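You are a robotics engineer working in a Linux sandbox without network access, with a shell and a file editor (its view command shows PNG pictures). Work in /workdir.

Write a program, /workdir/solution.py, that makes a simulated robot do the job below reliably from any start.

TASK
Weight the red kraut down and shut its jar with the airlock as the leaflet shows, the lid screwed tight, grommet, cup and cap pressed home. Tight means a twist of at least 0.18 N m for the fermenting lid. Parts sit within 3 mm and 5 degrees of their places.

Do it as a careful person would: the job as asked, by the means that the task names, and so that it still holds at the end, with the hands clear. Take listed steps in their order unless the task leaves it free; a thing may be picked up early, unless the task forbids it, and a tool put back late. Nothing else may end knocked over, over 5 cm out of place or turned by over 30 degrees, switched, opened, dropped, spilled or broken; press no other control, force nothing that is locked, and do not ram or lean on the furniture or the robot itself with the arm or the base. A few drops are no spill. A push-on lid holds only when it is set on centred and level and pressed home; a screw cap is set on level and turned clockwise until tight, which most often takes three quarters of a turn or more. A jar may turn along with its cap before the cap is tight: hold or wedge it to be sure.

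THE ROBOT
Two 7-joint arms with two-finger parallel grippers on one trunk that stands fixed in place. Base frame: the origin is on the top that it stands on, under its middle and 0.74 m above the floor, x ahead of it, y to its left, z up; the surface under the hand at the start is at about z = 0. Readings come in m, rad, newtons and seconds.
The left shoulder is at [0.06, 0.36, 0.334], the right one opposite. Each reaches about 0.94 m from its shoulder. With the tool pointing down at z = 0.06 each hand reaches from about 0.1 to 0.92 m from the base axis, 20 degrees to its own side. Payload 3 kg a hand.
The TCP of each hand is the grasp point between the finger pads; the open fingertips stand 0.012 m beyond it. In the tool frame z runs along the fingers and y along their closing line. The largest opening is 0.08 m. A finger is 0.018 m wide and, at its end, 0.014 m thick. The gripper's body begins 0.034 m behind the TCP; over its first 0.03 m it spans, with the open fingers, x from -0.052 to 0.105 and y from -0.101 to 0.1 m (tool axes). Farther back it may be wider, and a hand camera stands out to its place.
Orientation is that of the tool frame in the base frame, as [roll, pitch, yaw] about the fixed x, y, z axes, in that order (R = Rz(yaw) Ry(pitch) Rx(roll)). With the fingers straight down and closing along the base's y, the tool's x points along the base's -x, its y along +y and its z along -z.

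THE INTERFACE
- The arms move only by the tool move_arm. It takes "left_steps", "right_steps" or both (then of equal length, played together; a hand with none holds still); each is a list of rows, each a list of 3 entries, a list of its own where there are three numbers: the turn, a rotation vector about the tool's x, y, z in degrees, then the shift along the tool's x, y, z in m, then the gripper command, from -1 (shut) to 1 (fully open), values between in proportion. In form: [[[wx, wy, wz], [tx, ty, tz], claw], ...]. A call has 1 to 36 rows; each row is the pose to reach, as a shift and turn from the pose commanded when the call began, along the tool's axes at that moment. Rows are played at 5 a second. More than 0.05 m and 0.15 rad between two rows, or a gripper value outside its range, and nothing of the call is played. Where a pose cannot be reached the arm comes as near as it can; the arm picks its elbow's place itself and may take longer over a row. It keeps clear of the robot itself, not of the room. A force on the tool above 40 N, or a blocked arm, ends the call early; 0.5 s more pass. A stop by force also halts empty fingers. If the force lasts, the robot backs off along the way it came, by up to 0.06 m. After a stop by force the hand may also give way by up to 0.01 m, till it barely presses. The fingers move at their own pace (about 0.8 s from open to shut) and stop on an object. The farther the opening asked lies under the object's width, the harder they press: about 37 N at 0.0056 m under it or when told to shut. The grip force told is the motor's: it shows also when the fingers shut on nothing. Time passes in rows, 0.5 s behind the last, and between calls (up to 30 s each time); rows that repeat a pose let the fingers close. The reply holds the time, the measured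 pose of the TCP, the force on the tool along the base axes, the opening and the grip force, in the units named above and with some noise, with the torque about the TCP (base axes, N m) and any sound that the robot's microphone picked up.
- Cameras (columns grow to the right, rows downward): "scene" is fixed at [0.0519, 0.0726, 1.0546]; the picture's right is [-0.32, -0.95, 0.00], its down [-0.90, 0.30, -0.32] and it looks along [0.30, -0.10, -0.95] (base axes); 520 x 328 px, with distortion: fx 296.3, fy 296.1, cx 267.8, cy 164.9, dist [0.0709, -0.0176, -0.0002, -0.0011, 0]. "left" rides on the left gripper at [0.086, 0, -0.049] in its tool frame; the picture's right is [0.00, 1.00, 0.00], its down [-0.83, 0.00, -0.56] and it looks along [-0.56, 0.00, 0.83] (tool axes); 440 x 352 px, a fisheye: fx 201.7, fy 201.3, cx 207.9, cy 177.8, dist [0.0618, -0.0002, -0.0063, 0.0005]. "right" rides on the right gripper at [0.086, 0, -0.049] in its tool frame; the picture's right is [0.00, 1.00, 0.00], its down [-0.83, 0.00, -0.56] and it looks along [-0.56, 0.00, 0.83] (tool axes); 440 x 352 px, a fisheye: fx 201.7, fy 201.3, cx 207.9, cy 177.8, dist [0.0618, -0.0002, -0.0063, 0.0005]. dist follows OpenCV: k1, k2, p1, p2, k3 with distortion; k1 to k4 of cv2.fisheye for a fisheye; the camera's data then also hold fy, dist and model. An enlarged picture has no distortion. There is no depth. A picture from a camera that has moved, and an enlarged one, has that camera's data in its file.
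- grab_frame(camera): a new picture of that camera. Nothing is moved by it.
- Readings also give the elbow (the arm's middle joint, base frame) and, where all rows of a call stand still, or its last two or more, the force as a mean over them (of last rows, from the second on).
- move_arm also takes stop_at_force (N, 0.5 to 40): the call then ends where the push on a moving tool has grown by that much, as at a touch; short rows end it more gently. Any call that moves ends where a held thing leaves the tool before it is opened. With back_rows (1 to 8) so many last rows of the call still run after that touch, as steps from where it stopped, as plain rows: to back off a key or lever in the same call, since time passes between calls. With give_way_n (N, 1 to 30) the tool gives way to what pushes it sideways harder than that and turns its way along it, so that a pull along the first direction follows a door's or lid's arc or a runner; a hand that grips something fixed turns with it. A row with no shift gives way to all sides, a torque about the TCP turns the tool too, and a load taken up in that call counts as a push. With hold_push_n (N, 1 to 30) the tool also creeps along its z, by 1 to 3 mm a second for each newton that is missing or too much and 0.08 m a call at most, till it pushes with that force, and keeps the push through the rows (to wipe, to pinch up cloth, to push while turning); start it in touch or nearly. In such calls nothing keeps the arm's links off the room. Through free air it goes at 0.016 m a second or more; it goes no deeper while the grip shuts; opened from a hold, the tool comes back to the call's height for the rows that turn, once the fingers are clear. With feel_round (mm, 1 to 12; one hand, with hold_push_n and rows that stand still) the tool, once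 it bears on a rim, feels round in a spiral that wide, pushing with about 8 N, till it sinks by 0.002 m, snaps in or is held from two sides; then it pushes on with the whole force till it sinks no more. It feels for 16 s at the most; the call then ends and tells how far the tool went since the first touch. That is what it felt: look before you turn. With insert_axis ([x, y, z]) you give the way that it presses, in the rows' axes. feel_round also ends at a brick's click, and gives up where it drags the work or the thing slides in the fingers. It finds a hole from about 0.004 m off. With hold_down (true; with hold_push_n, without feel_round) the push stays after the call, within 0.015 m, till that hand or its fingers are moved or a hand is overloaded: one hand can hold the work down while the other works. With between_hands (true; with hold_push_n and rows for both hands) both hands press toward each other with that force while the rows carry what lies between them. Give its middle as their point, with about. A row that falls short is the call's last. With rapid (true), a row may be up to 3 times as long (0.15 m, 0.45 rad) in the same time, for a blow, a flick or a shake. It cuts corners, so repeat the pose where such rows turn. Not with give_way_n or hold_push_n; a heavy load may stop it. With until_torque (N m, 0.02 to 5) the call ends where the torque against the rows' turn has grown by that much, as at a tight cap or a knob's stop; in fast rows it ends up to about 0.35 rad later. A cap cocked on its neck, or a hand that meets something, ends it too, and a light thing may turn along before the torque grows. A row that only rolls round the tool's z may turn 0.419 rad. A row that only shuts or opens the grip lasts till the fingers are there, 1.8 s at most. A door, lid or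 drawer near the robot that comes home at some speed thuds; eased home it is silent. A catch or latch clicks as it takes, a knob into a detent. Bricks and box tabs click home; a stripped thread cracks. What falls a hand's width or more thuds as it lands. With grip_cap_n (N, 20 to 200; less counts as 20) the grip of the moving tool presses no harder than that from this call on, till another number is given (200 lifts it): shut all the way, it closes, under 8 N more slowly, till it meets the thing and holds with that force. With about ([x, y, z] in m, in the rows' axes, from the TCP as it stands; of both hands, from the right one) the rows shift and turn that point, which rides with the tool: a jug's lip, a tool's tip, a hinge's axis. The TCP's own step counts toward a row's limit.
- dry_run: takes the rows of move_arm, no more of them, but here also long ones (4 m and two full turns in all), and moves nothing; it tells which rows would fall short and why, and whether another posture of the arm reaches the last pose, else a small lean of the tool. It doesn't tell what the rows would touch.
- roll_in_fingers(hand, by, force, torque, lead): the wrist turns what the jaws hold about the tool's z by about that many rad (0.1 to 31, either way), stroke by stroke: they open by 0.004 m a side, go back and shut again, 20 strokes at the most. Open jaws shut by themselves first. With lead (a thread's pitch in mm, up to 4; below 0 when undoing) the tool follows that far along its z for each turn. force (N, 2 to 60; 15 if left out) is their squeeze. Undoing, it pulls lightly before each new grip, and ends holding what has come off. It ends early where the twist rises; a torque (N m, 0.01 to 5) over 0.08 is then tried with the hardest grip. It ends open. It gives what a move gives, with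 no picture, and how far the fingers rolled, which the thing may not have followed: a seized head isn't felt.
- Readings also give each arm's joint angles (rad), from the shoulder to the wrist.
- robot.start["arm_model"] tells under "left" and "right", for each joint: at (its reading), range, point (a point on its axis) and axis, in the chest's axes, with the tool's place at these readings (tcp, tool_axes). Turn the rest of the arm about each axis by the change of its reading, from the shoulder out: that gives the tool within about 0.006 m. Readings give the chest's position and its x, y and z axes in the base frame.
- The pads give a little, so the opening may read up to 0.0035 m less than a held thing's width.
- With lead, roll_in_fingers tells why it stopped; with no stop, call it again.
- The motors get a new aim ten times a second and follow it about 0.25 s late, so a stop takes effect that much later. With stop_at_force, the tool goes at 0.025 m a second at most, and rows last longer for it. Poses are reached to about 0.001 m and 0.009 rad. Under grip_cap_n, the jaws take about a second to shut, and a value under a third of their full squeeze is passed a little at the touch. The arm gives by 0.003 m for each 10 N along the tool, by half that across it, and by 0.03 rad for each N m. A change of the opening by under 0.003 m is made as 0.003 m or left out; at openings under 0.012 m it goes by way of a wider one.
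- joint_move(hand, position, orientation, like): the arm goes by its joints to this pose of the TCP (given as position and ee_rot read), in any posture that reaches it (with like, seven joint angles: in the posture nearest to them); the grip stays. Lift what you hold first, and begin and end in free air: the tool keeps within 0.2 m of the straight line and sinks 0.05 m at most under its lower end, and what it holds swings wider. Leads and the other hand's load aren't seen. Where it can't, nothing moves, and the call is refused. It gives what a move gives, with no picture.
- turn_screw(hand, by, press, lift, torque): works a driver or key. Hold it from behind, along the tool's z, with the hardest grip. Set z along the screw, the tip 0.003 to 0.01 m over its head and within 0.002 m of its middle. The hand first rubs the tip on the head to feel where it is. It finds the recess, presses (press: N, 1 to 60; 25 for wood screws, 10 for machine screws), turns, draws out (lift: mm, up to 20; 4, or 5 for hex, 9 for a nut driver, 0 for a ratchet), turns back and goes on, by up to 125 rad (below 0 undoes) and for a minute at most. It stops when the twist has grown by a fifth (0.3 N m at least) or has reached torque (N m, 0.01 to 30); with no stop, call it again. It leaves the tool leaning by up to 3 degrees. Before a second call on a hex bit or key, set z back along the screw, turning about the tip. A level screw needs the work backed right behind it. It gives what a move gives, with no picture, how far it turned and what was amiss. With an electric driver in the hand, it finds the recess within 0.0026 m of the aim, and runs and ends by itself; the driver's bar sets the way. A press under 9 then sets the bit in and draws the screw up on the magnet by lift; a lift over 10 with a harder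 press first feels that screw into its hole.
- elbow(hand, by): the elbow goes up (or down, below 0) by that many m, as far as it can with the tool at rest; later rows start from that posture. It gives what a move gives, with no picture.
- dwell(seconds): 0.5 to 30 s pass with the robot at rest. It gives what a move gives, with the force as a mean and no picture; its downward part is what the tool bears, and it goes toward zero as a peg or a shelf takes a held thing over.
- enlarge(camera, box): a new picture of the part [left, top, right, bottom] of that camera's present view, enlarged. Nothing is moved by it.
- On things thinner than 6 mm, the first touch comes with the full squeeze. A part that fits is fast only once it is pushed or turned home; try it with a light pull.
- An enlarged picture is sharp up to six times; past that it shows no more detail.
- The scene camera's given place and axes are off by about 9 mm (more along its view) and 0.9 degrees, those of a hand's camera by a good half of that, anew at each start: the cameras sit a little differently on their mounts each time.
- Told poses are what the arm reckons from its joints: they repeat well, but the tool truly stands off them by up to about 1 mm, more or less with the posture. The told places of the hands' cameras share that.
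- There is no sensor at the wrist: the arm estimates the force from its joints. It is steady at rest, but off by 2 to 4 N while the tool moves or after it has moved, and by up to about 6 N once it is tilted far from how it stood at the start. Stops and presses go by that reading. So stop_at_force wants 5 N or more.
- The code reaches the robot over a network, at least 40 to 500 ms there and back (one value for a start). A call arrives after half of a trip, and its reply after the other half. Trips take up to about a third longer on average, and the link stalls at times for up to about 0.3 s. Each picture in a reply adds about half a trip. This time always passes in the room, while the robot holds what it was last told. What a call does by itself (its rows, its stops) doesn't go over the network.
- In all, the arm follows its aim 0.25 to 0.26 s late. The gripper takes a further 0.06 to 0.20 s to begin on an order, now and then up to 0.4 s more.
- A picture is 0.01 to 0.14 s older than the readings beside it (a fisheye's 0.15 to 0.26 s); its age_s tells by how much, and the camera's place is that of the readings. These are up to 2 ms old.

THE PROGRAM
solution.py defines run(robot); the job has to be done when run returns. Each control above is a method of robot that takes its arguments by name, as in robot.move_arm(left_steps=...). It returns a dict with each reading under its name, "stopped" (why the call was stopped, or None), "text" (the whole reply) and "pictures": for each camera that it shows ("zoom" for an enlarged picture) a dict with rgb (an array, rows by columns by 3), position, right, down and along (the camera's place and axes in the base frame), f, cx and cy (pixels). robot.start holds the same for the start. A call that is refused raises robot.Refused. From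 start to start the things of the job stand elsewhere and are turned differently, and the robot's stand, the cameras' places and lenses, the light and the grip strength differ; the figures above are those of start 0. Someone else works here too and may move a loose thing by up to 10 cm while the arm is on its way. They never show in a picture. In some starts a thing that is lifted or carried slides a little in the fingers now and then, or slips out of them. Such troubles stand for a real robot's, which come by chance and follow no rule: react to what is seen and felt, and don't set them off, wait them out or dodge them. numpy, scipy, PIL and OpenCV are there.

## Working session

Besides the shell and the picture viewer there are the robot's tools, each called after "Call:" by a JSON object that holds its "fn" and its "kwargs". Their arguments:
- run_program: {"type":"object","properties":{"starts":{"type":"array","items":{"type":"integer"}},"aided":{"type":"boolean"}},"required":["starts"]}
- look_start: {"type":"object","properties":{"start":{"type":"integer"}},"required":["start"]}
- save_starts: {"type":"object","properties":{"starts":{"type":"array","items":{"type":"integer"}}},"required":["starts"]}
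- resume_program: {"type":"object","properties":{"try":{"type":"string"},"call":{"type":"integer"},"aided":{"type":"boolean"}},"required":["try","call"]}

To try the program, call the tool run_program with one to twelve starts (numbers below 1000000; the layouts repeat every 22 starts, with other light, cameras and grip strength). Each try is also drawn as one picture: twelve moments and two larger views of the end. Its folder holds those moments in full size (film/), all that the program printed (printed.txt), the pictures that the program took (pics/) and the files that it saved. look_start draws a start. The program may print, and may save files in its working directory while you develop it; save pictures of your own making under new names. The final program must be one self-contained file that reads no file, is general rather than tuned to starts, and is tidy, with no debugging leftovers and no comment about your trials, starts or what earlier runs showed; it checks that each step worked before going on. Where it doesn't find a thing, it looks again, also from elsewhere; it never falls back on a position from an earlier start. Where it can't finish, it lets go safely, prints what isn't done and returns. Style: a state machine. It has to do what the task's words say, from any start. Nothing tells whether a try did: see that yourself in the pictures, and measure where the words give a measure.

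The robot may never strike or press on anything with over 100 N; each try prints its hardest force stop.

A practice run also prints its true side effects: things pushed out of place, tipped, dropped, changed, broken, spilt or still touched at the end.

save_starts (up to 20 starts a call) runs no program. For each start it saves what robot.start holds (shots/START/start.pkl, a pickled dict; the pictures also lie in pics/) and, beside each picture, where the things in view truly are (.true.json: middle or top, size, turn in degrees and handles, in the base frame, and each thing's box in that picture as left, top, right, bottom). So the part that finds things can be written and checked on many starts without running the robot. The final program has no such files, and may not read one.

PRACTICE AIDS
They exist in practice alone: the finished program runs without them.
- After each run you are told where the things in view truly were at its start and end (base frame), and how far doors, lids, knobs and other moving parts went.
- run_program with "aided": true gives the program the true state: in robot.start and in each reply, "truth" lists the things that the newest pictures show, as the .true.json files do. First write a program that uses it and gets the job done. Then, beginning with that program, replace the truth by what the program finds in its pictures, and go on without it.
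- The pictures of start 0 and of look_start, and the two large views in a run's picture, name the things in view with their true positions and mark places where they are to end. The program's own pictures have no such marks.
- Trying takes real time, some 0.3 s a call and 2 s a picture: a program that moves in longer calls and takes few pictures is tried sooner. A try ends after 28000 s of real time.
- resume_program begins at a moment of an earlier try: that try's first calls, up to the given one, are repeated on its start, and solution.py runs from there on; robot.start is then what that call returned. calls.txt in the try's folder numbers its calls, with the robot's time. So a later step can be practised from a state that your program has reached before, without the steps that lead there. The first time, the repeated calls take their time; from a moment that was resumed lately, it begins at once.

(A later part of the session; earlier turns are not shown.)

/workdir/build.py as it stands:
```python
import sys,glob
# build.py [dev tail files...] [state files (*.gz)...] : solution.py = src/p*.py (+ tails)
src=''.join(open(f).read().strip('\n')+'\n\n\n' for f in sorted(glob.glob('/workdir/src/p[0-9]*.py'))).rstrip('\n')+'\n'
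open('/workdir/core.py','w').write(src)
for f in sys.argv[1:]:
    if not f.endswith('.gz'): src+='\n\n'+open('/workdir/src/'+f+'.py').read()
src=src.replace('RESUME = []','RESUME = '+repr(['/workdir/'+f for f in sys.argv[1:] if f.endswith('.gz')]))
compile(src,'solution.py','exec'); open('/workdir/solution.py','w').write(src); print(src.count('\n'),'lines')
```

```bash
cd /workdir && cat src/p6_steps.py src/p7_job.py
```

```text
# ---------------------------------------------------------------- the leaflet's steps

PAD_MIDDLE, PAD_HALF = 0.003, 0.008   # where a pad's middle is along the tool, and half its size
LID_TOP, PITCH = 0.02, 0.004          # height of the lid round its knob, and its thread's pitch
TWIST = 0.27                          # N m at which the lid is taken as tight; the task asks for 0.18
HOME = 0.0026, 0.0024, 4              # how far aside, above and askew (degrees) a finished part may measure
SNAPPED = 0.004, 0.004, 7             # the same for one that was heard to snap home
PLAY = 0.007                          # how much wider than a part the fingers open


class Step:
    """One part of the leaflet: where it goes, how it is held and how it is made fast.

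    Its foot belongs seat above its base's foot. Each of its grips is two heights that the pads come between,
    and its width there. The fingers close aside off its axis, with a force of squeeze or, if it is soft,
    squashing it by squash. It may be let go up to drop above its seat, and may rest up to proud above that,
    askew by so many degrees, until it is made fast. press tells at what height on it the fingertips press,
    and how far apart. The lengths are given in millimetres."""

    def __init__(self, shape, base, seat, grips, aside=0, squeeze=20, squash=0, drop=0, proud=3, askew=10, press=()):
        self.shape, self.base, self.squeeze, self.askew = shape, base, squeeze, askew
        self.seat, self.aside, self.squash, self.drop, self.proud = MM * np.array([seat, aside, squash, drop, proud])
        self.grips, self.press = MM * np.array(grips), [MM * length for length in press]
        self.width = self.grips[0, 2]

    def holds(self):
        """Ways to hold the part: tool poses in its frame, with their leans, widths and costs."""
        for low, high, width in self.grips:
            lean, out, height, side = grid(np.arange(-176, 180, 8), [0, 0.003, 0.006],
                                           spaced(low - 0.003, high + 0.003, max((high - low) / 12, 0.0015)),
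                                           [1, -1] if self.aside else [0]).T
            pad = np.c_[out * np.sign(lean), side * self.aside, height]
            tools = pose(pointing_down(0, lean), pad) @ shift(-UP * PAD_MIDDLE)
            line = carry(inverse(tools), np.outer(spaced(low, high, MM), UP))[..., ::2] - [0, PAD_MIDDLE]
            touch = (abs(line) < PAD_HALF).all(-1).sum(1) * MM
            costs = 3 * (1 - np.minimum(touch / min(high - low, 2 * PAD_HALF), 1)) + 100 * out
            costs += 15 * abs(height - (low + high) / 2)
            for i in np.flatnonzero((touch > 0.0055) & ((out == 0) | (abs(lean) > 20))):
                yield tools[i], lean[i], width, costs[i]
        if self.shape.radius < OPEN / 2:
            radius, height = self.shape.profile.T
            end = min(radius[height == 0].max(), radius[height == self.shape.height].max())
            endways = pose(turn(X, np.pi / 2), UP * self.shape.height / 2)
            for out in np.arange(0, end + 0.003, 0.002):
                yield endways @ shift(-UP * (PAD_MIDDLE + out)), 180, self.shape.height, 3 + 200 * out

    def let_go_height(self, hold, stack):
        """How far above its seat a part so held can be let go, given points of the stack round the seat."""
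        if abs(hold[2, 1]) < 0.2 and -28 < np.degrees(np.arctan2(hold[2, 0], -hold[2, 2])) < 95:
            for height in spaced(0, self.drop, 0.002):
                if min(gripper_gap(shift(UP * height) @ hold, self.width + play, stack) for play in (0, PLAY)) > 0.001:
                    return height
        return None

    def grasps(self, body, stack, things, ground):
        """Tool poses, widths and costs to take the part as it lies; dear ones serve only to set it aside."""
        holds, leans, widths, costs = map(np.array, zip(*self.holds()))
        tools = body.frame @ pose(turn(UP, np.radians(np.arange(0, 360, 10))))[:, None] @ holds
        steep = tools[..., 2, 2] < -0.6
        for i in np.flatnonzero(steep.any(0)):
            height = self.let_go_height(holds[i], stack) if widths[i] == self.width else None
            if gripper_gap(holds[i], widths[i] + PLAY, self.shape.points) < 0.001:
                steep[:, i] = False
            elif height is None:
                costs[i] += 20 + abs((leans[i] + 169) % 360 - 180) / (2 if body.tilt > 135 else 60)
            else:
                costs[i] += abs(leans[i]) / 15 + 250 * height
        things = things[norm(things - body.middle) < 0.25]
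        edges = {width: gripper_edges(width + PLAY) for width in set(widths)}
        found, blocked = {}, {}
        for i, spin in sorted(zip(*np.nonzero(steep.T)), key=lambda pair: costs[pair[0]]):
            tool, kind = tools[spin, i], (spin, leans[i], holds[i, 1, 3] > 0.03)
            if kind in found or any(norm(tool[:3, 3] - place) < depth for place, depth in blocked.get(kind, ())):
                continue
            gap = 0.02 if ground.gap(carry(tool, edges[widths[i]])) > 0.0018 else 0
            for back in (0, 0.02, 0.045):
                if gap > 0.001:
                    gap = min(gap, gripper_gap(tool @ shift(-UP * back), widths[i] + PLAY, things))
            if gap > 0.001:
                found[kind] = tool, widths[i], costs[i] + 0.006 / gap
            else:
                blocked.setdefault(kind, []).append((tool[:3, 3], 0.001 - gap))
        if not found:
            raise Setback("there is no room to grip it")
        return map(np.array, zip(*found.values()))


STEPS = (
    Step(DISC, JAR, 88.5, [(3.4, 28, 12)], squeeze=35, askew=4),
    Step(WEIGHT, DISC, 3.4, [(12, 28, 34)], squeeze=40, askew=4),
    Step(SEAL, JAR, 114, [(0, 10.5, 7.9)], aside=43, drop=8, proud=9, press=(10.5, 80)),
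    Step(LID, JAR, 109, [(20, 40, 48)], squeeze=35, proud=9, askew=4),
    Step(GROMMET, LID, 30, [(10, 20, 28), (0, 10, 15.4)], squash=3.5, drop=4, proud=5, press=(20, 12)),
    Step(CUP, GROMMET, 1.8, [(19, 58, 35)], drop=6, proud=6, press=(58.4, 20)),
    Step(BELL, LID, 62.8, [(0, 37.5, 19)], drop=14),
    Step(CAP, LID, 82.8, [(0, 24, 41.8)], proud=5, press=(24, 16)),
)
# ---------------------------------------------------------------- the job

class Job:
    """The state machine. Each state is a method that returns the next one; a setback leads to recover.

    prepare, then for each step: find, pick, examine, set_on, check, and where the part needs it bed, screw or
    press and check again; at last finish. A part that is held the wrong way goes by set_aside, and one under
    which something pops loose by ease."""

    PATIENCE = 19                     # setbacks that one step may take
    AFRESH = 4, 8, 12, 16             # after so many, the part is put down and the whole table is looked over
    CHECKS = 3                        # times that a part is checked before it is set anew

    def __init__(self, robot):
        self.rig = Rig(robot)
        self.lookout = Lookout(self.rig)
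        self.bodies = self.rig.bodies
        self.steps = list(STEPS)      # those still to do
        self.width = 0                # of the part, where it is gripped
        self.checks = 0               # of the part, since it was picked up
        self.fast = False             # whether it has been pressed or screwed home

    def run(self, state):
        while state:
            try:
                state = state()
            except Setback as setback:
                state = self.note(setback)

    def note(self, setback):
        print(f"{self.step.shape.name}: {setback}")
        self.rig.setbacks += 1
        return self.recover if self.rig.setbacks <= self.PATIENCE else self.give_up

    @property
    def step(self):
        return self.steps[0]

    @property
    def hand(self):
        return self.rig.busy

    @property
    def part(self):
        return self.hand.held() if self.hand.load else self.bodies[self.step.shape]

    def seat(self):
        """The part as it is to sit: on its base, and as near to the jar's axis as that allows."""
        base = self.bodies[self.step.base].foot
        return Body(self.step.shape, [*(base + self.bodies[JAR].foot)[:2] / 2, base[2] + self.step.seat])

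    def above_seat(self):
        return self.part.foot[2] - self.seat().foot[2]

    def sits(self, aside, above, tilt):
        """Whether the part is on its seat within the given bounds."""
        off = norm((self.part.foot - self.bodies[JAR].foot)[:2])
        return off < aside and abs(self.above_seat()) < above and self.part.tilt < tilt

    def worth_fastening(self):
        """Whether the part rests on its seat well enough to be made fast."""
        return self.sits(0.004, self.step.proud, self.step.askew) and self.checks < self.CHECKS

    def gripped(self):
        hand = self.hand
        return -0.002 < self.width - hand.opening < 0.004 + self.step.squash and hand.reading("gripper_force") > 1.5

    # ------------------------------------------------------------ getting the part

    def prepare(self):
        """Raises the hands and draws them back from the leaflet, then looks over the table."""
        for hand in self.rig.hands:
            hand.rise(max(0.37 - hand.tool[2, 3], 0))
            hand.line(shift(X * min(0.5 - hand.tool[0, 3], 0)) @ hand.aim, 0.04)
            hand.parking = hand.posture
        for hand in self.rig.hands:
            self.rig.park(hand)
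        self.lookout.survey()
        return self.find

    def find(self):
        if self.rig.setbacks in self.AFRESH:
            self.lookout.survey()
        self.lookout.find(self.seat())
        return self.check if self.worth_fastening() else self.pick

    def pick(self):
        """Goes to the part, makes sure that it is still there, grips it and lifts it."""
        rig, lookout, step, body = self.rig, self.lookout, self.step, self.part
        stack = lookout.stack_points() - self.seat().foot
        tools, widths, costs = step.grasps(body, stack, rig.points(step.shape), lookout.ground)
        index = rig.approach(rig.hands, tools, tools @ shift(-UP * 0.07), costs)
        hand, self.width = self.hand, widths[index]
        hand.set_opening(self.width + PLAY)
        hand.rest()
        others = lookout.hiding(body.middle, step.shape)
        seen = measure(body, [hand.view(body)], stiffness([0.003, 0.003, 0.0007], 1.5), others)
        if not seen:
            raise Setback("it is no longer where it was")
        lookout.know(seen)
        goal = pose(swing(body.axis, seen.axis), seen.middle) @ shift(-body.middle) @ tools[index]
        hand.glide(goal @ shift(-UP * 0.03), within=0.001)
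        hand.line(goal, 0.005, stop_at_force=8)
        if norm(hand.tool[:3, 3] - goal[:3, 3]) > 0.003:
            raise Setback("the fingers met something on the way")
        hand.set_opening(self.width - step.squash if step.squash else 0, grip_cap_n=step.squeeze)
        if step.squash and hand.opening < self.width - step.squash - 0.0025:
            hand.set_opening(max(self.width - step.squash, hand.opening + 0.0031))
        if not self.gripped():
            raise Setback("the fingers did not close on it")
        load = self.bodies.pop(step.shape).moved(inverse(hand.tool))
        centred = step.aside * np.sign(load.middle[1]) if self.width == step.width else 0
        hand.load, self.checks, self.fast = load.moved(shift(Y * (centred - load.middle[1]))), 0, False
        if hand.line(shift(UP * 0.02) @ hand.aim, 0.002, stop_at_force=11)["stopped"]:
            hand.line(goal, 0.002)
            self.let_go()
            raise Setback("it is stuck where it is")
        hand.rise(0.05)
        return self.examine

    def examine(self):
        """Measures the load, and decides whether it can go to its seat as it is held."""
        self.hand.rest()
        if not self.gripped():
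            raise Setback("it slipped out of the fingers")
        return self.set_on if self.measure_load() and self.let_go_height() is not None else self.set_aside

    def measure_load(self):
        dent = max(self.width - self.hand.opening - 0.0005, 0) if self.step.squash else 0
        return self.lookout.measure_load(1 - dent / (2 * self.step.shape.radius))

    def let_go_height(self):
        """How far above its seat the load can be let go; None if the way it is held won't do."""
        if self.width != self.step.width:
            return None
        return self.step.let_go_height(inverse(self.hand.load.frame), self.lookout.stack_points() - self.seat().foot)

    # ------------------------------------------------------------ setting it down

    def set_on(self):
        """Carries the part over the jar, measures its base, lowers it to its seat and lets go."""
        rig, lookout, hand, step = self.rig, self.lookout, self.hand, self.step
        seat = self.seat()
        clear = lookout.stack_points()[:, 2].max() - seat.foot[2]
        offsets, costs = self.viewpoints(clear)
        spins = seat.frame @ pose(turn(UP, np.radians(np.arange(0, 360, 15))))[:, None]
        tools, starts = (spins @ shift(away) @ inverse(hand.load.frame) for away in (0 * offsets, offsets))
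        rig.approach([hand], tools.reshape(-1, 4, 4), starts.reshape(-1, 4, 4), np.tile(costs, len(spins)))
        hand.rest()
        lookout.find_stack([hand.view()], seat.foot, lookout.MOVED)
        if norm(self.seat().foot - seat.foot) > 0.015:
            raise Setback("the jar has been moved")
        views = [hand.view(self.bodies[step.base])]
        if not lookout.measure_base(step.base, views):
            raise Setback(f"the {step.base.name} is not made out")
        hand.glide(self.aligned(clear + 0.012))
        hand.rest()
        if not self.measure_load() or self.part.tilt > 10 or self.let_go_height() is None:
            raise Setback("it has shifted in the fingers")
        lookout.measure_base(step.base, views + [hand.view(self.bodies[step.base])])
        height = self.let_go_height()
        hand.glide(self.aligned(clear + 0.004), within=0.0005)
        hand.line(self.aligned(height or -0.003), 0.003, stop_at_force=7)
        if self.above_seat() > height + step.proud:
            raise Setback("it does not go down to its seat")
        self.let_go()
        self.lookout.suppose(self.seat().moved(shift(UP * max(self.above_seat() - height, 0))))
        return self.check

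    def viewpoints(self, clear):
        """The best shifts of the load off its seat, in its own axes, to see the base past it; and their costs."""
        hand, hold = self.hand, inverse(self.hand.load.frame)
        back = unit(np.cross(hold[:3, 1], UP))
        offsets = grid([0.04, 0.065, 0.09, 0.115], [0, 0.03, -0.03, 0.06, -0.06], [clear + 0.025, clear + 0.05])
        offsets = offsets @ np.array([back, np.cross(UP, back), UP])
        marks = self.bodies[self.step.base].points()
        marks = marks[marks[:, 2] > marks[:, 2].max() - 0.024][::3]
        costs = []
        for tool in self.seat().frame @ shift(offsets) @ hold:
            sight = Sight(hand.lens, tool, hand.mount, hand.opening, [hand.load.moved(tool)])
            costs.append(10 * (1 - sight.sees(marks).mean()) + 40 * norm(sight.eye - marks.mean(0)))
        best = np.argsort(costs)[:3]
        return offsets[best], np.array(costs)[best]

    def aligned(self, height):
        """The tool pose that has the load upright, so high above its seat."""
        return pose(swing(self.part.axis, UP), self.seat().at(height)) @ shift(-self.part.foot) @ self.hand.tool

    def let_go(self):
        hand = self.hand
        self.lookout.suppose(hand.held())
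        hand.load = None
        hand.set_opening(self.width + PLAY, grip_cap_n=200)
        hand.line(hand.aim @ shift(-UP * 0.025), 0.008)
        hand.rise(0.06)
        hand.set_opening(OPEN)

    def set_aside(self):
        """Puts the part down on a free spot, turned so that it can be gripped better."""
        rig, hand, ground, shape = self.rig, self.hand, self.lookout.ground, self.step.shape
        edges = gripper_edges(self.width + PLAY)
        ways, rests = [], {0: 9 * (shape is CUP), 180: 12, **dict.fromkeys(shape.lies, 1)}
        for tool in pose(pointing_down(0, np.arange(-40, 62, 3))):
            body = hand.load.moved(tool)
            fall = max(0.003 - carry(tool, edges)[:, 2].min() + body.lowest(), 0)
            awkward = min(cost + abs(body.tilt - tilt) / 4 for tilt, cost in rests.items())
            ways.append((awkward + 100 * fall + 50 * (fall > 0.008),
                         shift(UP * (fall - body.lowest()) - body.middle * [1, 1, 0]) @ tool))
        spots = grid(spaced(0.22, 0.42, 0.02), spaced(-0.44, 0.44, 0.02), [0])
        spots = spots[np.min([norm((spots - each.arm.point[0])[:, :2]) for each in rig.hands], 0) > 0.25]
        spots[:, 2] = ground.level(spots)
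        ring = turn(UP, np.radians(np.arange(0, 360, 30))) @ X * (shape.reach + 0.025)
        even = (ground.level(spots[:, None] + ring) == spots[:, 2:]).all(1) & (spots[:, 2] < 2 * BOARD)
        things = rig.points()
        room = np.minimum(cKDTree(things).query(spots + UP * 0.02)[0], 0.12)
        chance = 0.01 * (1 + rig.setbacks) * rig.rng.random(len(spots))
        spots = spots[np.argsort(0.1 * norm(spots - hand.tool[:3, 3]) - room * even + chance)[:8]]
        tools = pose(turn(UP, np.radians(np.arange(0, 360, 20)))[:, None], spots).reshape(-1, 4, 4)
        tools = tools @ min(ways, key=lambda way: way[0])[1]
        tools = tools[[ground.gap(carry(tool, edges)) > 0.002 and gripper_gap(tool, OPEN, things) > 0.012
                       for tool in tools]]
        index = rig.approach([hand], tools, shift(UP * 0.06) @ tools)
        hand.line(tools[index], 0.005, stop_at_force=6)
        self.let_go()
        rig.setbacks += 1
        return self.find if rig.setbacks <= self.PATIENCE else self.give_up

    # ------------------------------------------------------------ making it fast

    def check(self):
        """Looks at the part that was set: it is home, is still to be made fast, or has to be set anew."""
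        step = self.step
        self.lookout.measure_set(step.shape)
        fasten = {SEAL: self.bed, LID: self.screw}.get(step.shape, step.press and self.press)
        if (self.fast or not fasten) and self.sits(*(SNAPPED if self.rig.snapped else HOME)):
            foot = self.seat().foot
            self.lookout.know(Body(step.shape, foot if fasten else [*self.part.foot[:2], foot[2]]))
            self.lookout.stack.append(self.steps.pop(0).shape)
            if step.press:
                self.rig.sounds.clear()
            self.rig.setbacks, self.checks, self.fast = 0, 0, False
            return self.find if self.steps else self.finish
        self.checks += 1
        if fasten and self.worth_fastening():
            return fasten
        raise Setback("it does not sit as it should")

    def touch_down(self, height, opening):
        """Comes straight down on the part that was set, until the fingertips touch it at a height on it."""
        hand, shape = self.hand, self.step.shape
        tools = pose(pointing_down(np.arange(0, 360, 15)), self.part.at(height) + UP * FINGERTIP)
        self.rig.approach([hand], tools, shift(UP * 0.05) @ tools, 40 * abs(tools[:, :3, 0] @ self.part.axis))
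        hand.rest()
        if not self.lookout.measure_base(shape, [hand.view(self.part)]):
            raise Setback("it is no longer where it was")
        hand.set_opening(opening)
        goal = pose(hand.aim[:3, :3], self.part.at(height) + UP * FINGERTIP)
        hand.glide(shift(UP * (shape.height - height + 0.006)) @ goal, within=0.0007)
        if not hand.line(shift(-UP * 0.008) @ goal, 0.0015, stop_at_force=6)["stopped"]:
            raise Setback("the fingertips did not meet it")
        if hand.tool[2, 3] > goal[2, 3] + 0.005:
            raise Setback("the fingertips met something else")

    def felt_above_seat(self, height):
        """How far above its seat the part is, by the fingertips that rest at a height on it."""
        return self.hand.tool[2, 3] - FINGERTIP - self.seat().at(height)[2]

    def bed(self):
        """Pushes the seal down into the jar's mouth, very slowly because the glass stops it hard."""
        hand, (height, opening) = self.hand, self.step.press
        self.touch_down(height, opening)
        hand.line(shift(-UP * 0.018) @ hand.aim, 0.0005, stop_at_force=30)
        self.fast = abs(self.felt_above_seat(height)) < 0.0015
        hand.rise(0.05)
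        return self.check

    def press(self):
        """Presses the part with the fingertips, a little harder each time, until it snaps in and stays so.

        Where nothing is heard under the hardest push, it is enough that the part is felt to be down."""
        rig, hand, (height, opening) = self.rig, self.hand, self.step.press
        self.touch_down(height, opening)
        spot, force = hand.tool[:3, 3], 2
        for harder in (7, *range(10, 31, 2)):
            heard = len(rig.sounds)
            hand.push(harder, force, spot)
            force = harder
            if len(rig.sounds) > heard:
                hand.rest(2)
            if rig.snapped:
                break
        down = self.felt_above_seat(height) < 0.0013
        hand.relax(force)
        self.fast = rig.snapped or (down and not rig.sounds)
        if rig.sounds and not rig.snapped:
            return self.ease
        hand.rise(0.04)
        hand.set_opening(OPEN)
        return self.check

    def ease(self):
        """Something has popped loose under the part: lifts it a little, so that it can be pressed home again."""
        hand, self.width = self.hand, self.step.width
        hand.rise(0.002)
        hand.set_opening(self.width + PLAY)
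        hand.line(shift(-UP * 0.013) @ hand.aim, 0.003)
        hand.set_opening(self.width - 0.003, grip_cap_n=20)
        hand.line(shift(UP * 0.003) @ hand.aim, 0.001, stop_at_force=5)
        hand.set_opening(self.width + PLAY, grip_cap_n=200)
        hand.rise(0.04)
        hand.set_opening(OPEN)
        self.checks = 0
        raise Setback("something has popped loose")

    def screw(self):
        """Screws the lid on by its knob, pressing down so that the jar cannot turn along.

        It is tight once the twist has stopped three strokes close together; if it is not down then, it is undone."""
        hand, self.width = self.hand, self.step.width
        self.touch_down(LID_TOP, self.width + 2 * PLAY)
        stalls, turned = [], 0
        for stroke in range(30):
            if stroke == 0 or hand.roll_room[0] < (0.4 if stalls else 1.9):
                self.take_knob()
            hand.bear(16)
            room = hand.roll_room[0]
            told = hand.roll(*((10, 1.5) if stalls else (87, 2.5)), PITCH, until_torque=TWIST)["text"]
            if "out of reach" in told:
                raise Setback("the wrist does not turn any further")
            turned += room - hand.roll_room[0]
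            stalls = [angle for angle in stalls if turned - angle < 0.4] + [turned] * ("torque grew" in told)
            if len(stalls) == 3 or turned > 5 * np.pi:
                break
        self.fast = len(stalls) == 3 and self.felt_above_seat(LID_TOP) < 0.0022
        hand.set_opening(self.width + 2 * PLAY)
        if len(stalls) == 3 and not self.fast:
            hand.call("roll_in_fingers", hand=hand.side, by=-turned - 1, force=35, lead=-PITCH / MM)
            hand.aim, self.checks = hand.tool, self.CHECKS
            hand.set_opening(self.width + 2 * PLAY)
        hand.rise(0.04)
        hand.set_opening(OPEN)
        return self.check

    def take_knob(self):
        """Winds the wrist back, and grips the lid's knob with the fingertips resting on the lid."""
        hand = self.hand
        hand.set_opening(self.width + 2 * PLAY)
        hand.rise(0.009)
        hand.roll(np.degrees(0.55 - hand.roll_room[1]), 20)
        hand.line(shift(-UP * 0.014) @ hand.aim, 0.002, stop_at_force=5)
        hand.set_opening(0, grip_cap_n=40)
        if not self.gripped():
            raise Setback("the fingers did not close on its knob")

    # ------------------------------------------------------------ setbacks and the end

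    def recover(self):
        """Backs the hand off, and takes the step up again from what it has or has not in its fingers."""
        self.back_off()
        if self.hand.load:
            return self.set_aside if self.rig.setbacks + 1 in self.AFRESH else self.examine
        return self.find if self.lookout.ground else self.prepare

    def back_off(self):
        hand, lookout = self.hand, self.lookout
        if hand.load and not self.gripped():
            lost, hand.load = hand.held(), None
            fallen = Body(lost.shape, [*lost.foot[:2], BOARD])
            lookout.suppose(self.seat().moved(shift(UP * self.step.proud)) if lookout.on_jar(lost) else fallen)
        if not hand.load and hand.asked_opening < self.width:
            hand.set_opening(self.width + PLAY, grip_cap_n=200)
        if hand.tool[2, 3] < 0.3:
            hand.rise(0.06)
        if not hand.load:
            hand.set_opening(OPEN)

    def give_up(self):
        """Puts down what is held, and tells what is left undone."""
        print("Not done:", ", ".join(step.shape.name for step in self.steps))
        for _ in range(3):
            with contextlib.suppress(Setback):
                self.back_off()
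                if self.hand.load:
                    self.set_aside()
                break
        return self.finish

    def finish(self):
        """Gets both hands clear."""
        for hand in self.rig.hands:
            with contextlib.suppress(Setback):
                self.rig.park(hand)
        if not self.steps:
            print("Done: the kraut is weighted down and the jar is shut with its airlock.")
        return None


def run(robot):
    job = Job(robot)
    job.run(job.prepare)
```

```bash
cd /workdir && python3 build.py && awk 'length>120' solution.py | wc -l; grep -n -i -E "open\(|pickle|truth|import |print\(|debug|trial|start [0-9]|TODO" solution.py; python3 -m pyflakes solution.py 2>&1 | head; cat src/p5_lookout.py
```

```text
1964 lines
0
8:import contextlib
9:import itertools
11:import cv2
12:import numpy as np
13:from scipy.sparse.csgraph import dijkstra
14:from scipy.spatial import cKDTree
15:from scipy.spatial.transform import Rotation
633:            trials = best + grid(*(spaced(-half, half, size) for half, size in zip(span, step)))
634:            frames = pose(turn(UP, trials[:, 2]), trials * [1, 1, 0])
639:                score = score + sign * white.reshape(len(trials), -1).mean(1)
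640:            best = trials[score.argmax()]
1595:        print(f"{self.step.shape.name}: {setback}")
1943:        print("Not done:", ", ".join(step.shape.name for step in self.steps))
1958:            print("Done: the kraut is weighted down and the jar is shut with its airlock.")
python3.13: No module named pyflakes
# ---------------------------------------------------------------- looking

class Lookout:
    """Looks for things and measures them, and keeps the rig's knowledge of the table up to date."""

    SURVEY = ((0.33, 0.3), (0.26, 0.1), (0.36, 0.42))       # x and outward y of each hand
    MOVED = 0.13                                            # how far off a moved thing is looked for
    TABLE = (0, BOARD)                                      # levels of the table and of the boards

    def __init__(self, rig):
        self.rig, self.bodies = rig, rig.bodies
        self.leaflet = self.ground = None
        self.stack = [JAR]                                  # the jar and the parts that are home on it
        self.measured = set()                               # shapes whose pose is more than a sighting

    @property
    def guide(self):
        """The part of the stack whose edges show best where it stands."""
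        return LID if LID in self.stack else JAR

    def hiding(self, place, *but, within=0.15):
        """What may hide a place from a camera."""
        return [self.leaflet] + [
            body for shape, body in self.bodies.items() if shape not in but
            and (shape in self.stack or shape in self.measured) and norm(body.foot[:2] - place[:2]) < within]

    def loose(self):
        held = [hand.load.shape for hand in self.rig.hands if hand.load]
        return [shape for shape in (*PARTS, STAND) if shape not in self.stack + held]

    def stack_points(self):
        return np.vstack([self.bodies[shape].points() for shape in self.stack])

    def on_jar(self, body):
        return norm((body.middle - self.bodies[JAR].foot)[:2]) < 1.5 * JAR.radius and body.middle[2] > 0.07

    def survey(self):
        """Looks over the whole table with both hands, from other places each time; returns the views."""
        rig, views = self.rig, []
        for hand in sorted(rig.hands, key=lambda hand: hand is not rig.busy):
            rig.take_turn(hand)
            for x, y in self.SURVEY:
                jitter = rig.rng.uniform(-1, 1, 3) * [0.05, 0.04, 0.012] * bool(self.ground)
                yaws = np.array([0, 15, -15, 35, -35])
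                places = [x, hand.outward * y, 0.33] + jitter + np.outer([0, 0.04], UP)[:, None]
                tools = pose(pointing_down(yaws, 22), places).reshape(-1, 4, 4)
                rig.go(hand, tools, np.r_[abs(yaws) / 15, abs(yaws) / 15 + 3])
                if not hand.calibrated and not hand.load:
                    hand.calibrate_camera()
                views.append(hand.view())
        self.leaflet = Leaflet.find(views) or self.leaflet
        if not self.leaflet or not all(hand.calibrated for hand in rig.hands):
            raise Setback("the leaflet or the fingers are not made out")
        self.find_stack(views, (0.3, 0), 0.3)
        self.ground = Ground(views, [self.leaflet, self.bodies[JAR]])
        rig.fixtures = np.vstack([self.leaflet.points(), self.ground.points()])
        for shape in self.loose():
            old = self.bodies.get(shape)
            for place in self.sight(shape, views)[:1]:
                if not old or (norm(old.middle - place) > 0.03 and not self.on_jar(old)):
                    self.suppose(Body(shape, [*place[:2], BOARD]))
        return views

    def suppose(self, body):
        """Notes where a thing probably is."""
        self.bodies[body.shape] = body
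        self.measured.discard(body.shape)

    def know(self, body):
        """Notes where a thing has been measured. A lid that is down round the neck has the jar right under it."""
        if body.shape is LID and self.on_jar(body) and body.foot[2] < JAR.height - 0.004 and body.tilt < 4:
            self.move_stack(body.foot - self.bodies[JAR].foot)
        self.bodies[body.shape] = body
        self.measured.add(body.shape)

    def sight(self, shape, views, centre=(0.38, 0), span=(0.32, 0.65), level=0.025):
        """Places on a level where the views suggest the shape."""
        return sightings(shape, views, centre, span, level, self.hiding(np.zeros(3), shape, within=np.inf))

    def find_stack(self, views, centre, span):
        """Finds the jar by the topmost broad things in it or on it, and moves the stack there."""
        jar, known = self.bodies.get(JAR, Body(JAR, np.zeros(3))), JAR in self.bodies
        broad = [self.bodies[shape] for shape in PARTS if shape in self.bodies and shape.radius > 0.03]
        marks = [jar, *(body for body in broad if body.shape in self.stack)][-1:]
        marks += [body for body in broad if body.shape not in self.stack and self.on_jar(body)]
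        others, offsets = [self.leaflet], []
        for mark in marks:
            places = sightings(mark.shape, views, centre, span, 0.11 if mark is jar else mark.middle[2], others)
            if any(norm(place[:2] - mark.foot[:2]) < 0.012 for place in places[:1]):
                return
            guide = mark if mark.shape is LID else jar
            fits = list(filter(None, [known and measure(guide, views, STANDING, others)]))
            if fits and guide.shape is LID:
                return
            fits += [slide(guide.moved(shift((place - mark.foot) * [1, 1, 0])), views, 0.03, others)
                     for place in places[:2]]
            share = 0.3 if guide is jar else 0.53
            offsets += [(merit(body, views, others, share), body.foot - guide.foot) for body in fits]
        score, offset = max(offsets, key=lambda entry: entry[0], default=(-np.inf, None))
        if score < (0 if known else -9):
            raise Setback("the jar is not found")
        self.bodies[JAR] = jar
        self.move_stack(offset)

    def move_stack(self, offset):
        """Shifts the jar over the table, with all that is on it."""
        for shape in [shape for shape, body in self.bodies.items() if shape in self.stack or self.on_jar(body)]:
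            self.bodies[shape] = self.bodies[shape].moved(shift(offset * [1, 1, 0]))

    def look_at(self, body, distance, leans, earlier=(), hands=None):
        """Aims a camera at a body, from another side than the earlier views; returns the hand."""
        rig = self.rig
        yaw, lean = grid(np.arange(0, 360, 15), leans).T
        others = self.hiding(body.middle, body.shape, within=0.25)
        marks = body.points()[::len(body.shape.points) // 24]
        ways = []
        for hand in hands or rig.hands:
            tools = pose(pointing_down(yaw, lean), body.middle) @ shift(-carry(hand.mount, UP[None] * distance)[0])
            eyes = (tools @ hand.mount)[:, :3, 3]
            bearing = unit((eyes - body.middle) * [1, 1, 0])
            costs = 0.05 * abs(lean - leans[0]) + 8 * np.array(
                [Sight(hand.lens, tool, hand.mount, OPEN).covered(marks, others).mean() for tool in tools])
            for view in earlier:
                costs += 3 * np.maximum(bearing @ unit(view.eye - body.middle), 0)
            if earlier:
                costs += 10 * norm(body.axis[:2]) * (1 - abs(unit(eyes - body.middle) @ body.axis))
            ways += [(*way, hand) for way in itertools.islice(rig.ranked(hand, tools, costs, each=1), 4)]
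        trouble = NoWay(f"no camera can be aimed at the {body.shape.name}")
        for _, _, posture, hand in sorted(ways, key=lambda way: way[0] + 2 * (way[3] is not rig.busy)):
            try:
                rig.take_turn(hand)
                rig.travel(hand, posture)
                hand.rest()
                return hand
            except NoWay as no_way:
                trouble = no_way
        raise trouble

    def find(self, seat):
        """Measures the part for a seat: where it was last seen, or else wherever a new survey suggests it."""
        shape, last = seat.shape, self.bodies.get(seat.shape)
        if last and self.on_jar(last):
            if self.inspect(last, seat):
                return
            last = Body(shape, [*last.foot[:2], BOARD])
        with contextlib.suppress(NoWay):
            if last and self.inspect(last):
                return
        self.bodies.pop(shape, None)
        known = self.bodies[JAR].foot
        for place in self.sight(shape, self.survey()):
            with contextlib.suppress(NoWay):
                if self.inspect(Body(shape, [*place[:2], BOARD])):
                    return
        seat = seat.moved(shift(self.bodies[JAR].foot - known))
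        self.suppose(seat)
        if not self.inspect(seat, seat):
            del self.bodies[shape]
            raise Setback("it is not found")

    def inspect(self, body, seat=None):
        """Looks closely for a part on the table or, given its seat, on the jar; tells whether it is there."""
        shape = body.shape
        self.measured.discard(shape)
        wide = [self.look_at(body, 0.24, (25, 10, 40)).view()]
        if seat:
            self.find_stack(wide, body.middle, self.MOVED)
            levels = min(seat.foot[2], JAR.height), self.stack_points()[:, 2].max()
            places = self.sight(shape, wide, self.bodies[JAR].foot, JAR.radius, levels[1] + 0.005)
        else:
            levels, places = self.TABLE, self.sight(shape, wide, body.middle, self.MOVED)
        for place in places[:2]:
            body = identify(shape, wide, place, self.hiding(place, shape), levels)[0]
            if overlap(body, wide, self.hiding(place, shape)) > 0.3:
                break
        else:
            return False
        self.bodies[shape], close = body, []
        while len(close) < 4:
            hand = self.look_at(body, 0.17, (0, -10, 15, 30), close or wide)
            close.append(hand.view(body))
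            if len(wide) < 2:
                wide.append(hand.view())
            others = self.hiding(body.middle, shape)
            body, margin = identify(shape, close + wide[:1], body.middle, others, levels)
            if self.leaflet.covers(body.middle) or not confirmed(body, close[-1:], others):
                if len(close) > 1:
                    return False
            elif margin > 0.013:
                break
        self.know(body)
        self.update_neighbours(body, wide)
        return True

    def update_neighbours(self, part, views):
        for shape in self.loose():
            old = self.bodies.get(shape)
            if shape is part.shape or not old or norm(old.middle - part.middle) > 0.2:
                continue
            others = self.hiding(old.middle, shape)
            if shape in self.measured and overlap(old, views, others) > 0.5:
                continue
            for place in self.sight(shape, views, old.middle, self.MOVED)[:1]:
                body = identify(shape, views, place, self.hiding(place, shape), self.TABLE)[0]
                if overlap(body, views, self.hiding(place, shape)) > 0.35:
                    self.know(body)

    def measure_load(self, squeezed):
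        """Measures how the load sits in the fingers, and which end is which; tells whether it is made out."""
        hand = self.rig.busy
        views, axes = [hand.view(hand.held(), squeezed)], hand.tool[:3, :3]
        prior = stiffness([0.002, 0.0005, 0.003], [1, 4, 1], axes)
        fits = []
        for angle in np.radians([0, 12, -12, 25, -25, 40, -40]):
            guess = hand.load.moved(hand.tool @ pose(turn(Y, angle)))
            body = measure(guess, views, prior, (), 0.012, (axes[:, 0], axes[:, 2]))
            if body:
                swung = degrees_between(body.axis, hand.held().axis)
                fits.append((np.divide(*evidence(body, views)) - 0.003 * swung, body))
                if fits[0][0] > 0.65:
                    break
        if fits:
            body = max(fits, key=lambda entry: entry[0])[1]
            flipped = Body.around(body.shape, body.middle, -body.axis)
            if merit(flipped, views, share=0.5) > merit(body, views, share=0.5) + 0.016:
                body = flipped
            hand.load = body.moved(inverse(hand.tool))
        return bool(fits)

    def measure_base(self, shape, views):
        """Fits a part of the stack to the views, and moves the whole stack with it; tells whether it is there."""
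        old = self.bodies[shape]
        body = measure(old, views, STANDING, self.hiding(old.foot, shape), 0.012)
        if body:
            self.move_stack(body.foot - old.foot)
        return bool(body)

    def measure_set(self, shape):
        """Measures a part that has been set on the jar, and the stack under it, from two sides."""
        body, views, stack_views = self.bodies[shape], [], []
        for leans in ((25, 35, 15), (-5, 5, 15)):
            hand = self.look_at(body, 0.17, leans, views, [self.rig.busy])
            views.append(hand.view(body))
            stack_views.append(hand.view(self.bodies[self.guide]))
        body = measure(body, views, stiffness(0.004, 4), self.hiding(body.foot, shape), 0.01)
        if not body:
            raise Setback("it is not where it was set")
        self.know(body)
        self.measure_base(self.guide, stack_views)
        self.know(body)
```

```bash
cd /workdir && sed -i 's/\btrials\b/guesses/g' src/p2b_find.py && python3 build.py && awk 'length>120' solution.py | wc -l && sed -n 625,645p solution.py && rm -rf src_bak_055 && cp -r src src_bak_055 && cp solution.py final_055.py
```

```text
1964 lines
0
    def find(cls, views):
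        """The pose at which the face is white inside its lower edge and its sides, and not outside."""
        up_face = unit([cls.SETBACK, 0, cls.HEIGHT])
        along, rising = spaced(-0.19, 0.19, 0.02)[:, None] * Y, spaced(0.02, 0.14, 0.02)[:, None] * up_face
        rim = np.vstack([along, rising + Y * cls.HALF_WIDTH, rising - Y * cls.HALF_WIDTH])
        inward = np.repeat([up_face, -Y, Y], [len(along), len(rising), len(rising)], 0)
        best = np.array([0.48, 0, 0])
        for span, step in (([0.14, 0.3, 0.12], [0.01, 0.02, 0.06]), ([0.012, 0.024, 0.06], [0.003, 0.004, 0.015])):
            guesses = best + grid(*(spaced(-half, half, size) for half, size in zip(span, step)))
            frames = pose(turn(UP, guesses[:, 2]), guesses * [1, 1, 0])
            score = 0
            for view, sign in itertools.product(views, (1, -1)):
                points = carry(frames, rim + sign * inward * 1.5 * step[0]).reshape(-1, 3)
                white = (view.at(view.likeness("paper"), points) - 0.5) * view.sees(points)
                score = score + sign * white.reshape(len(guesses), -1).mean(1)
            best = guesses[score.argmax()]
        return cls(*best) if score.max() > 0.1 * len(views) else None

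    def first_hit(self, origins, directions):
        normal = self.frame[:3, :3] @ unit([-self.HEIGHT, 0, self.SETBACK])
        t = (self.frame[:3, 3] - origins) @ normal / (directions @ normal + 1e-9)
```

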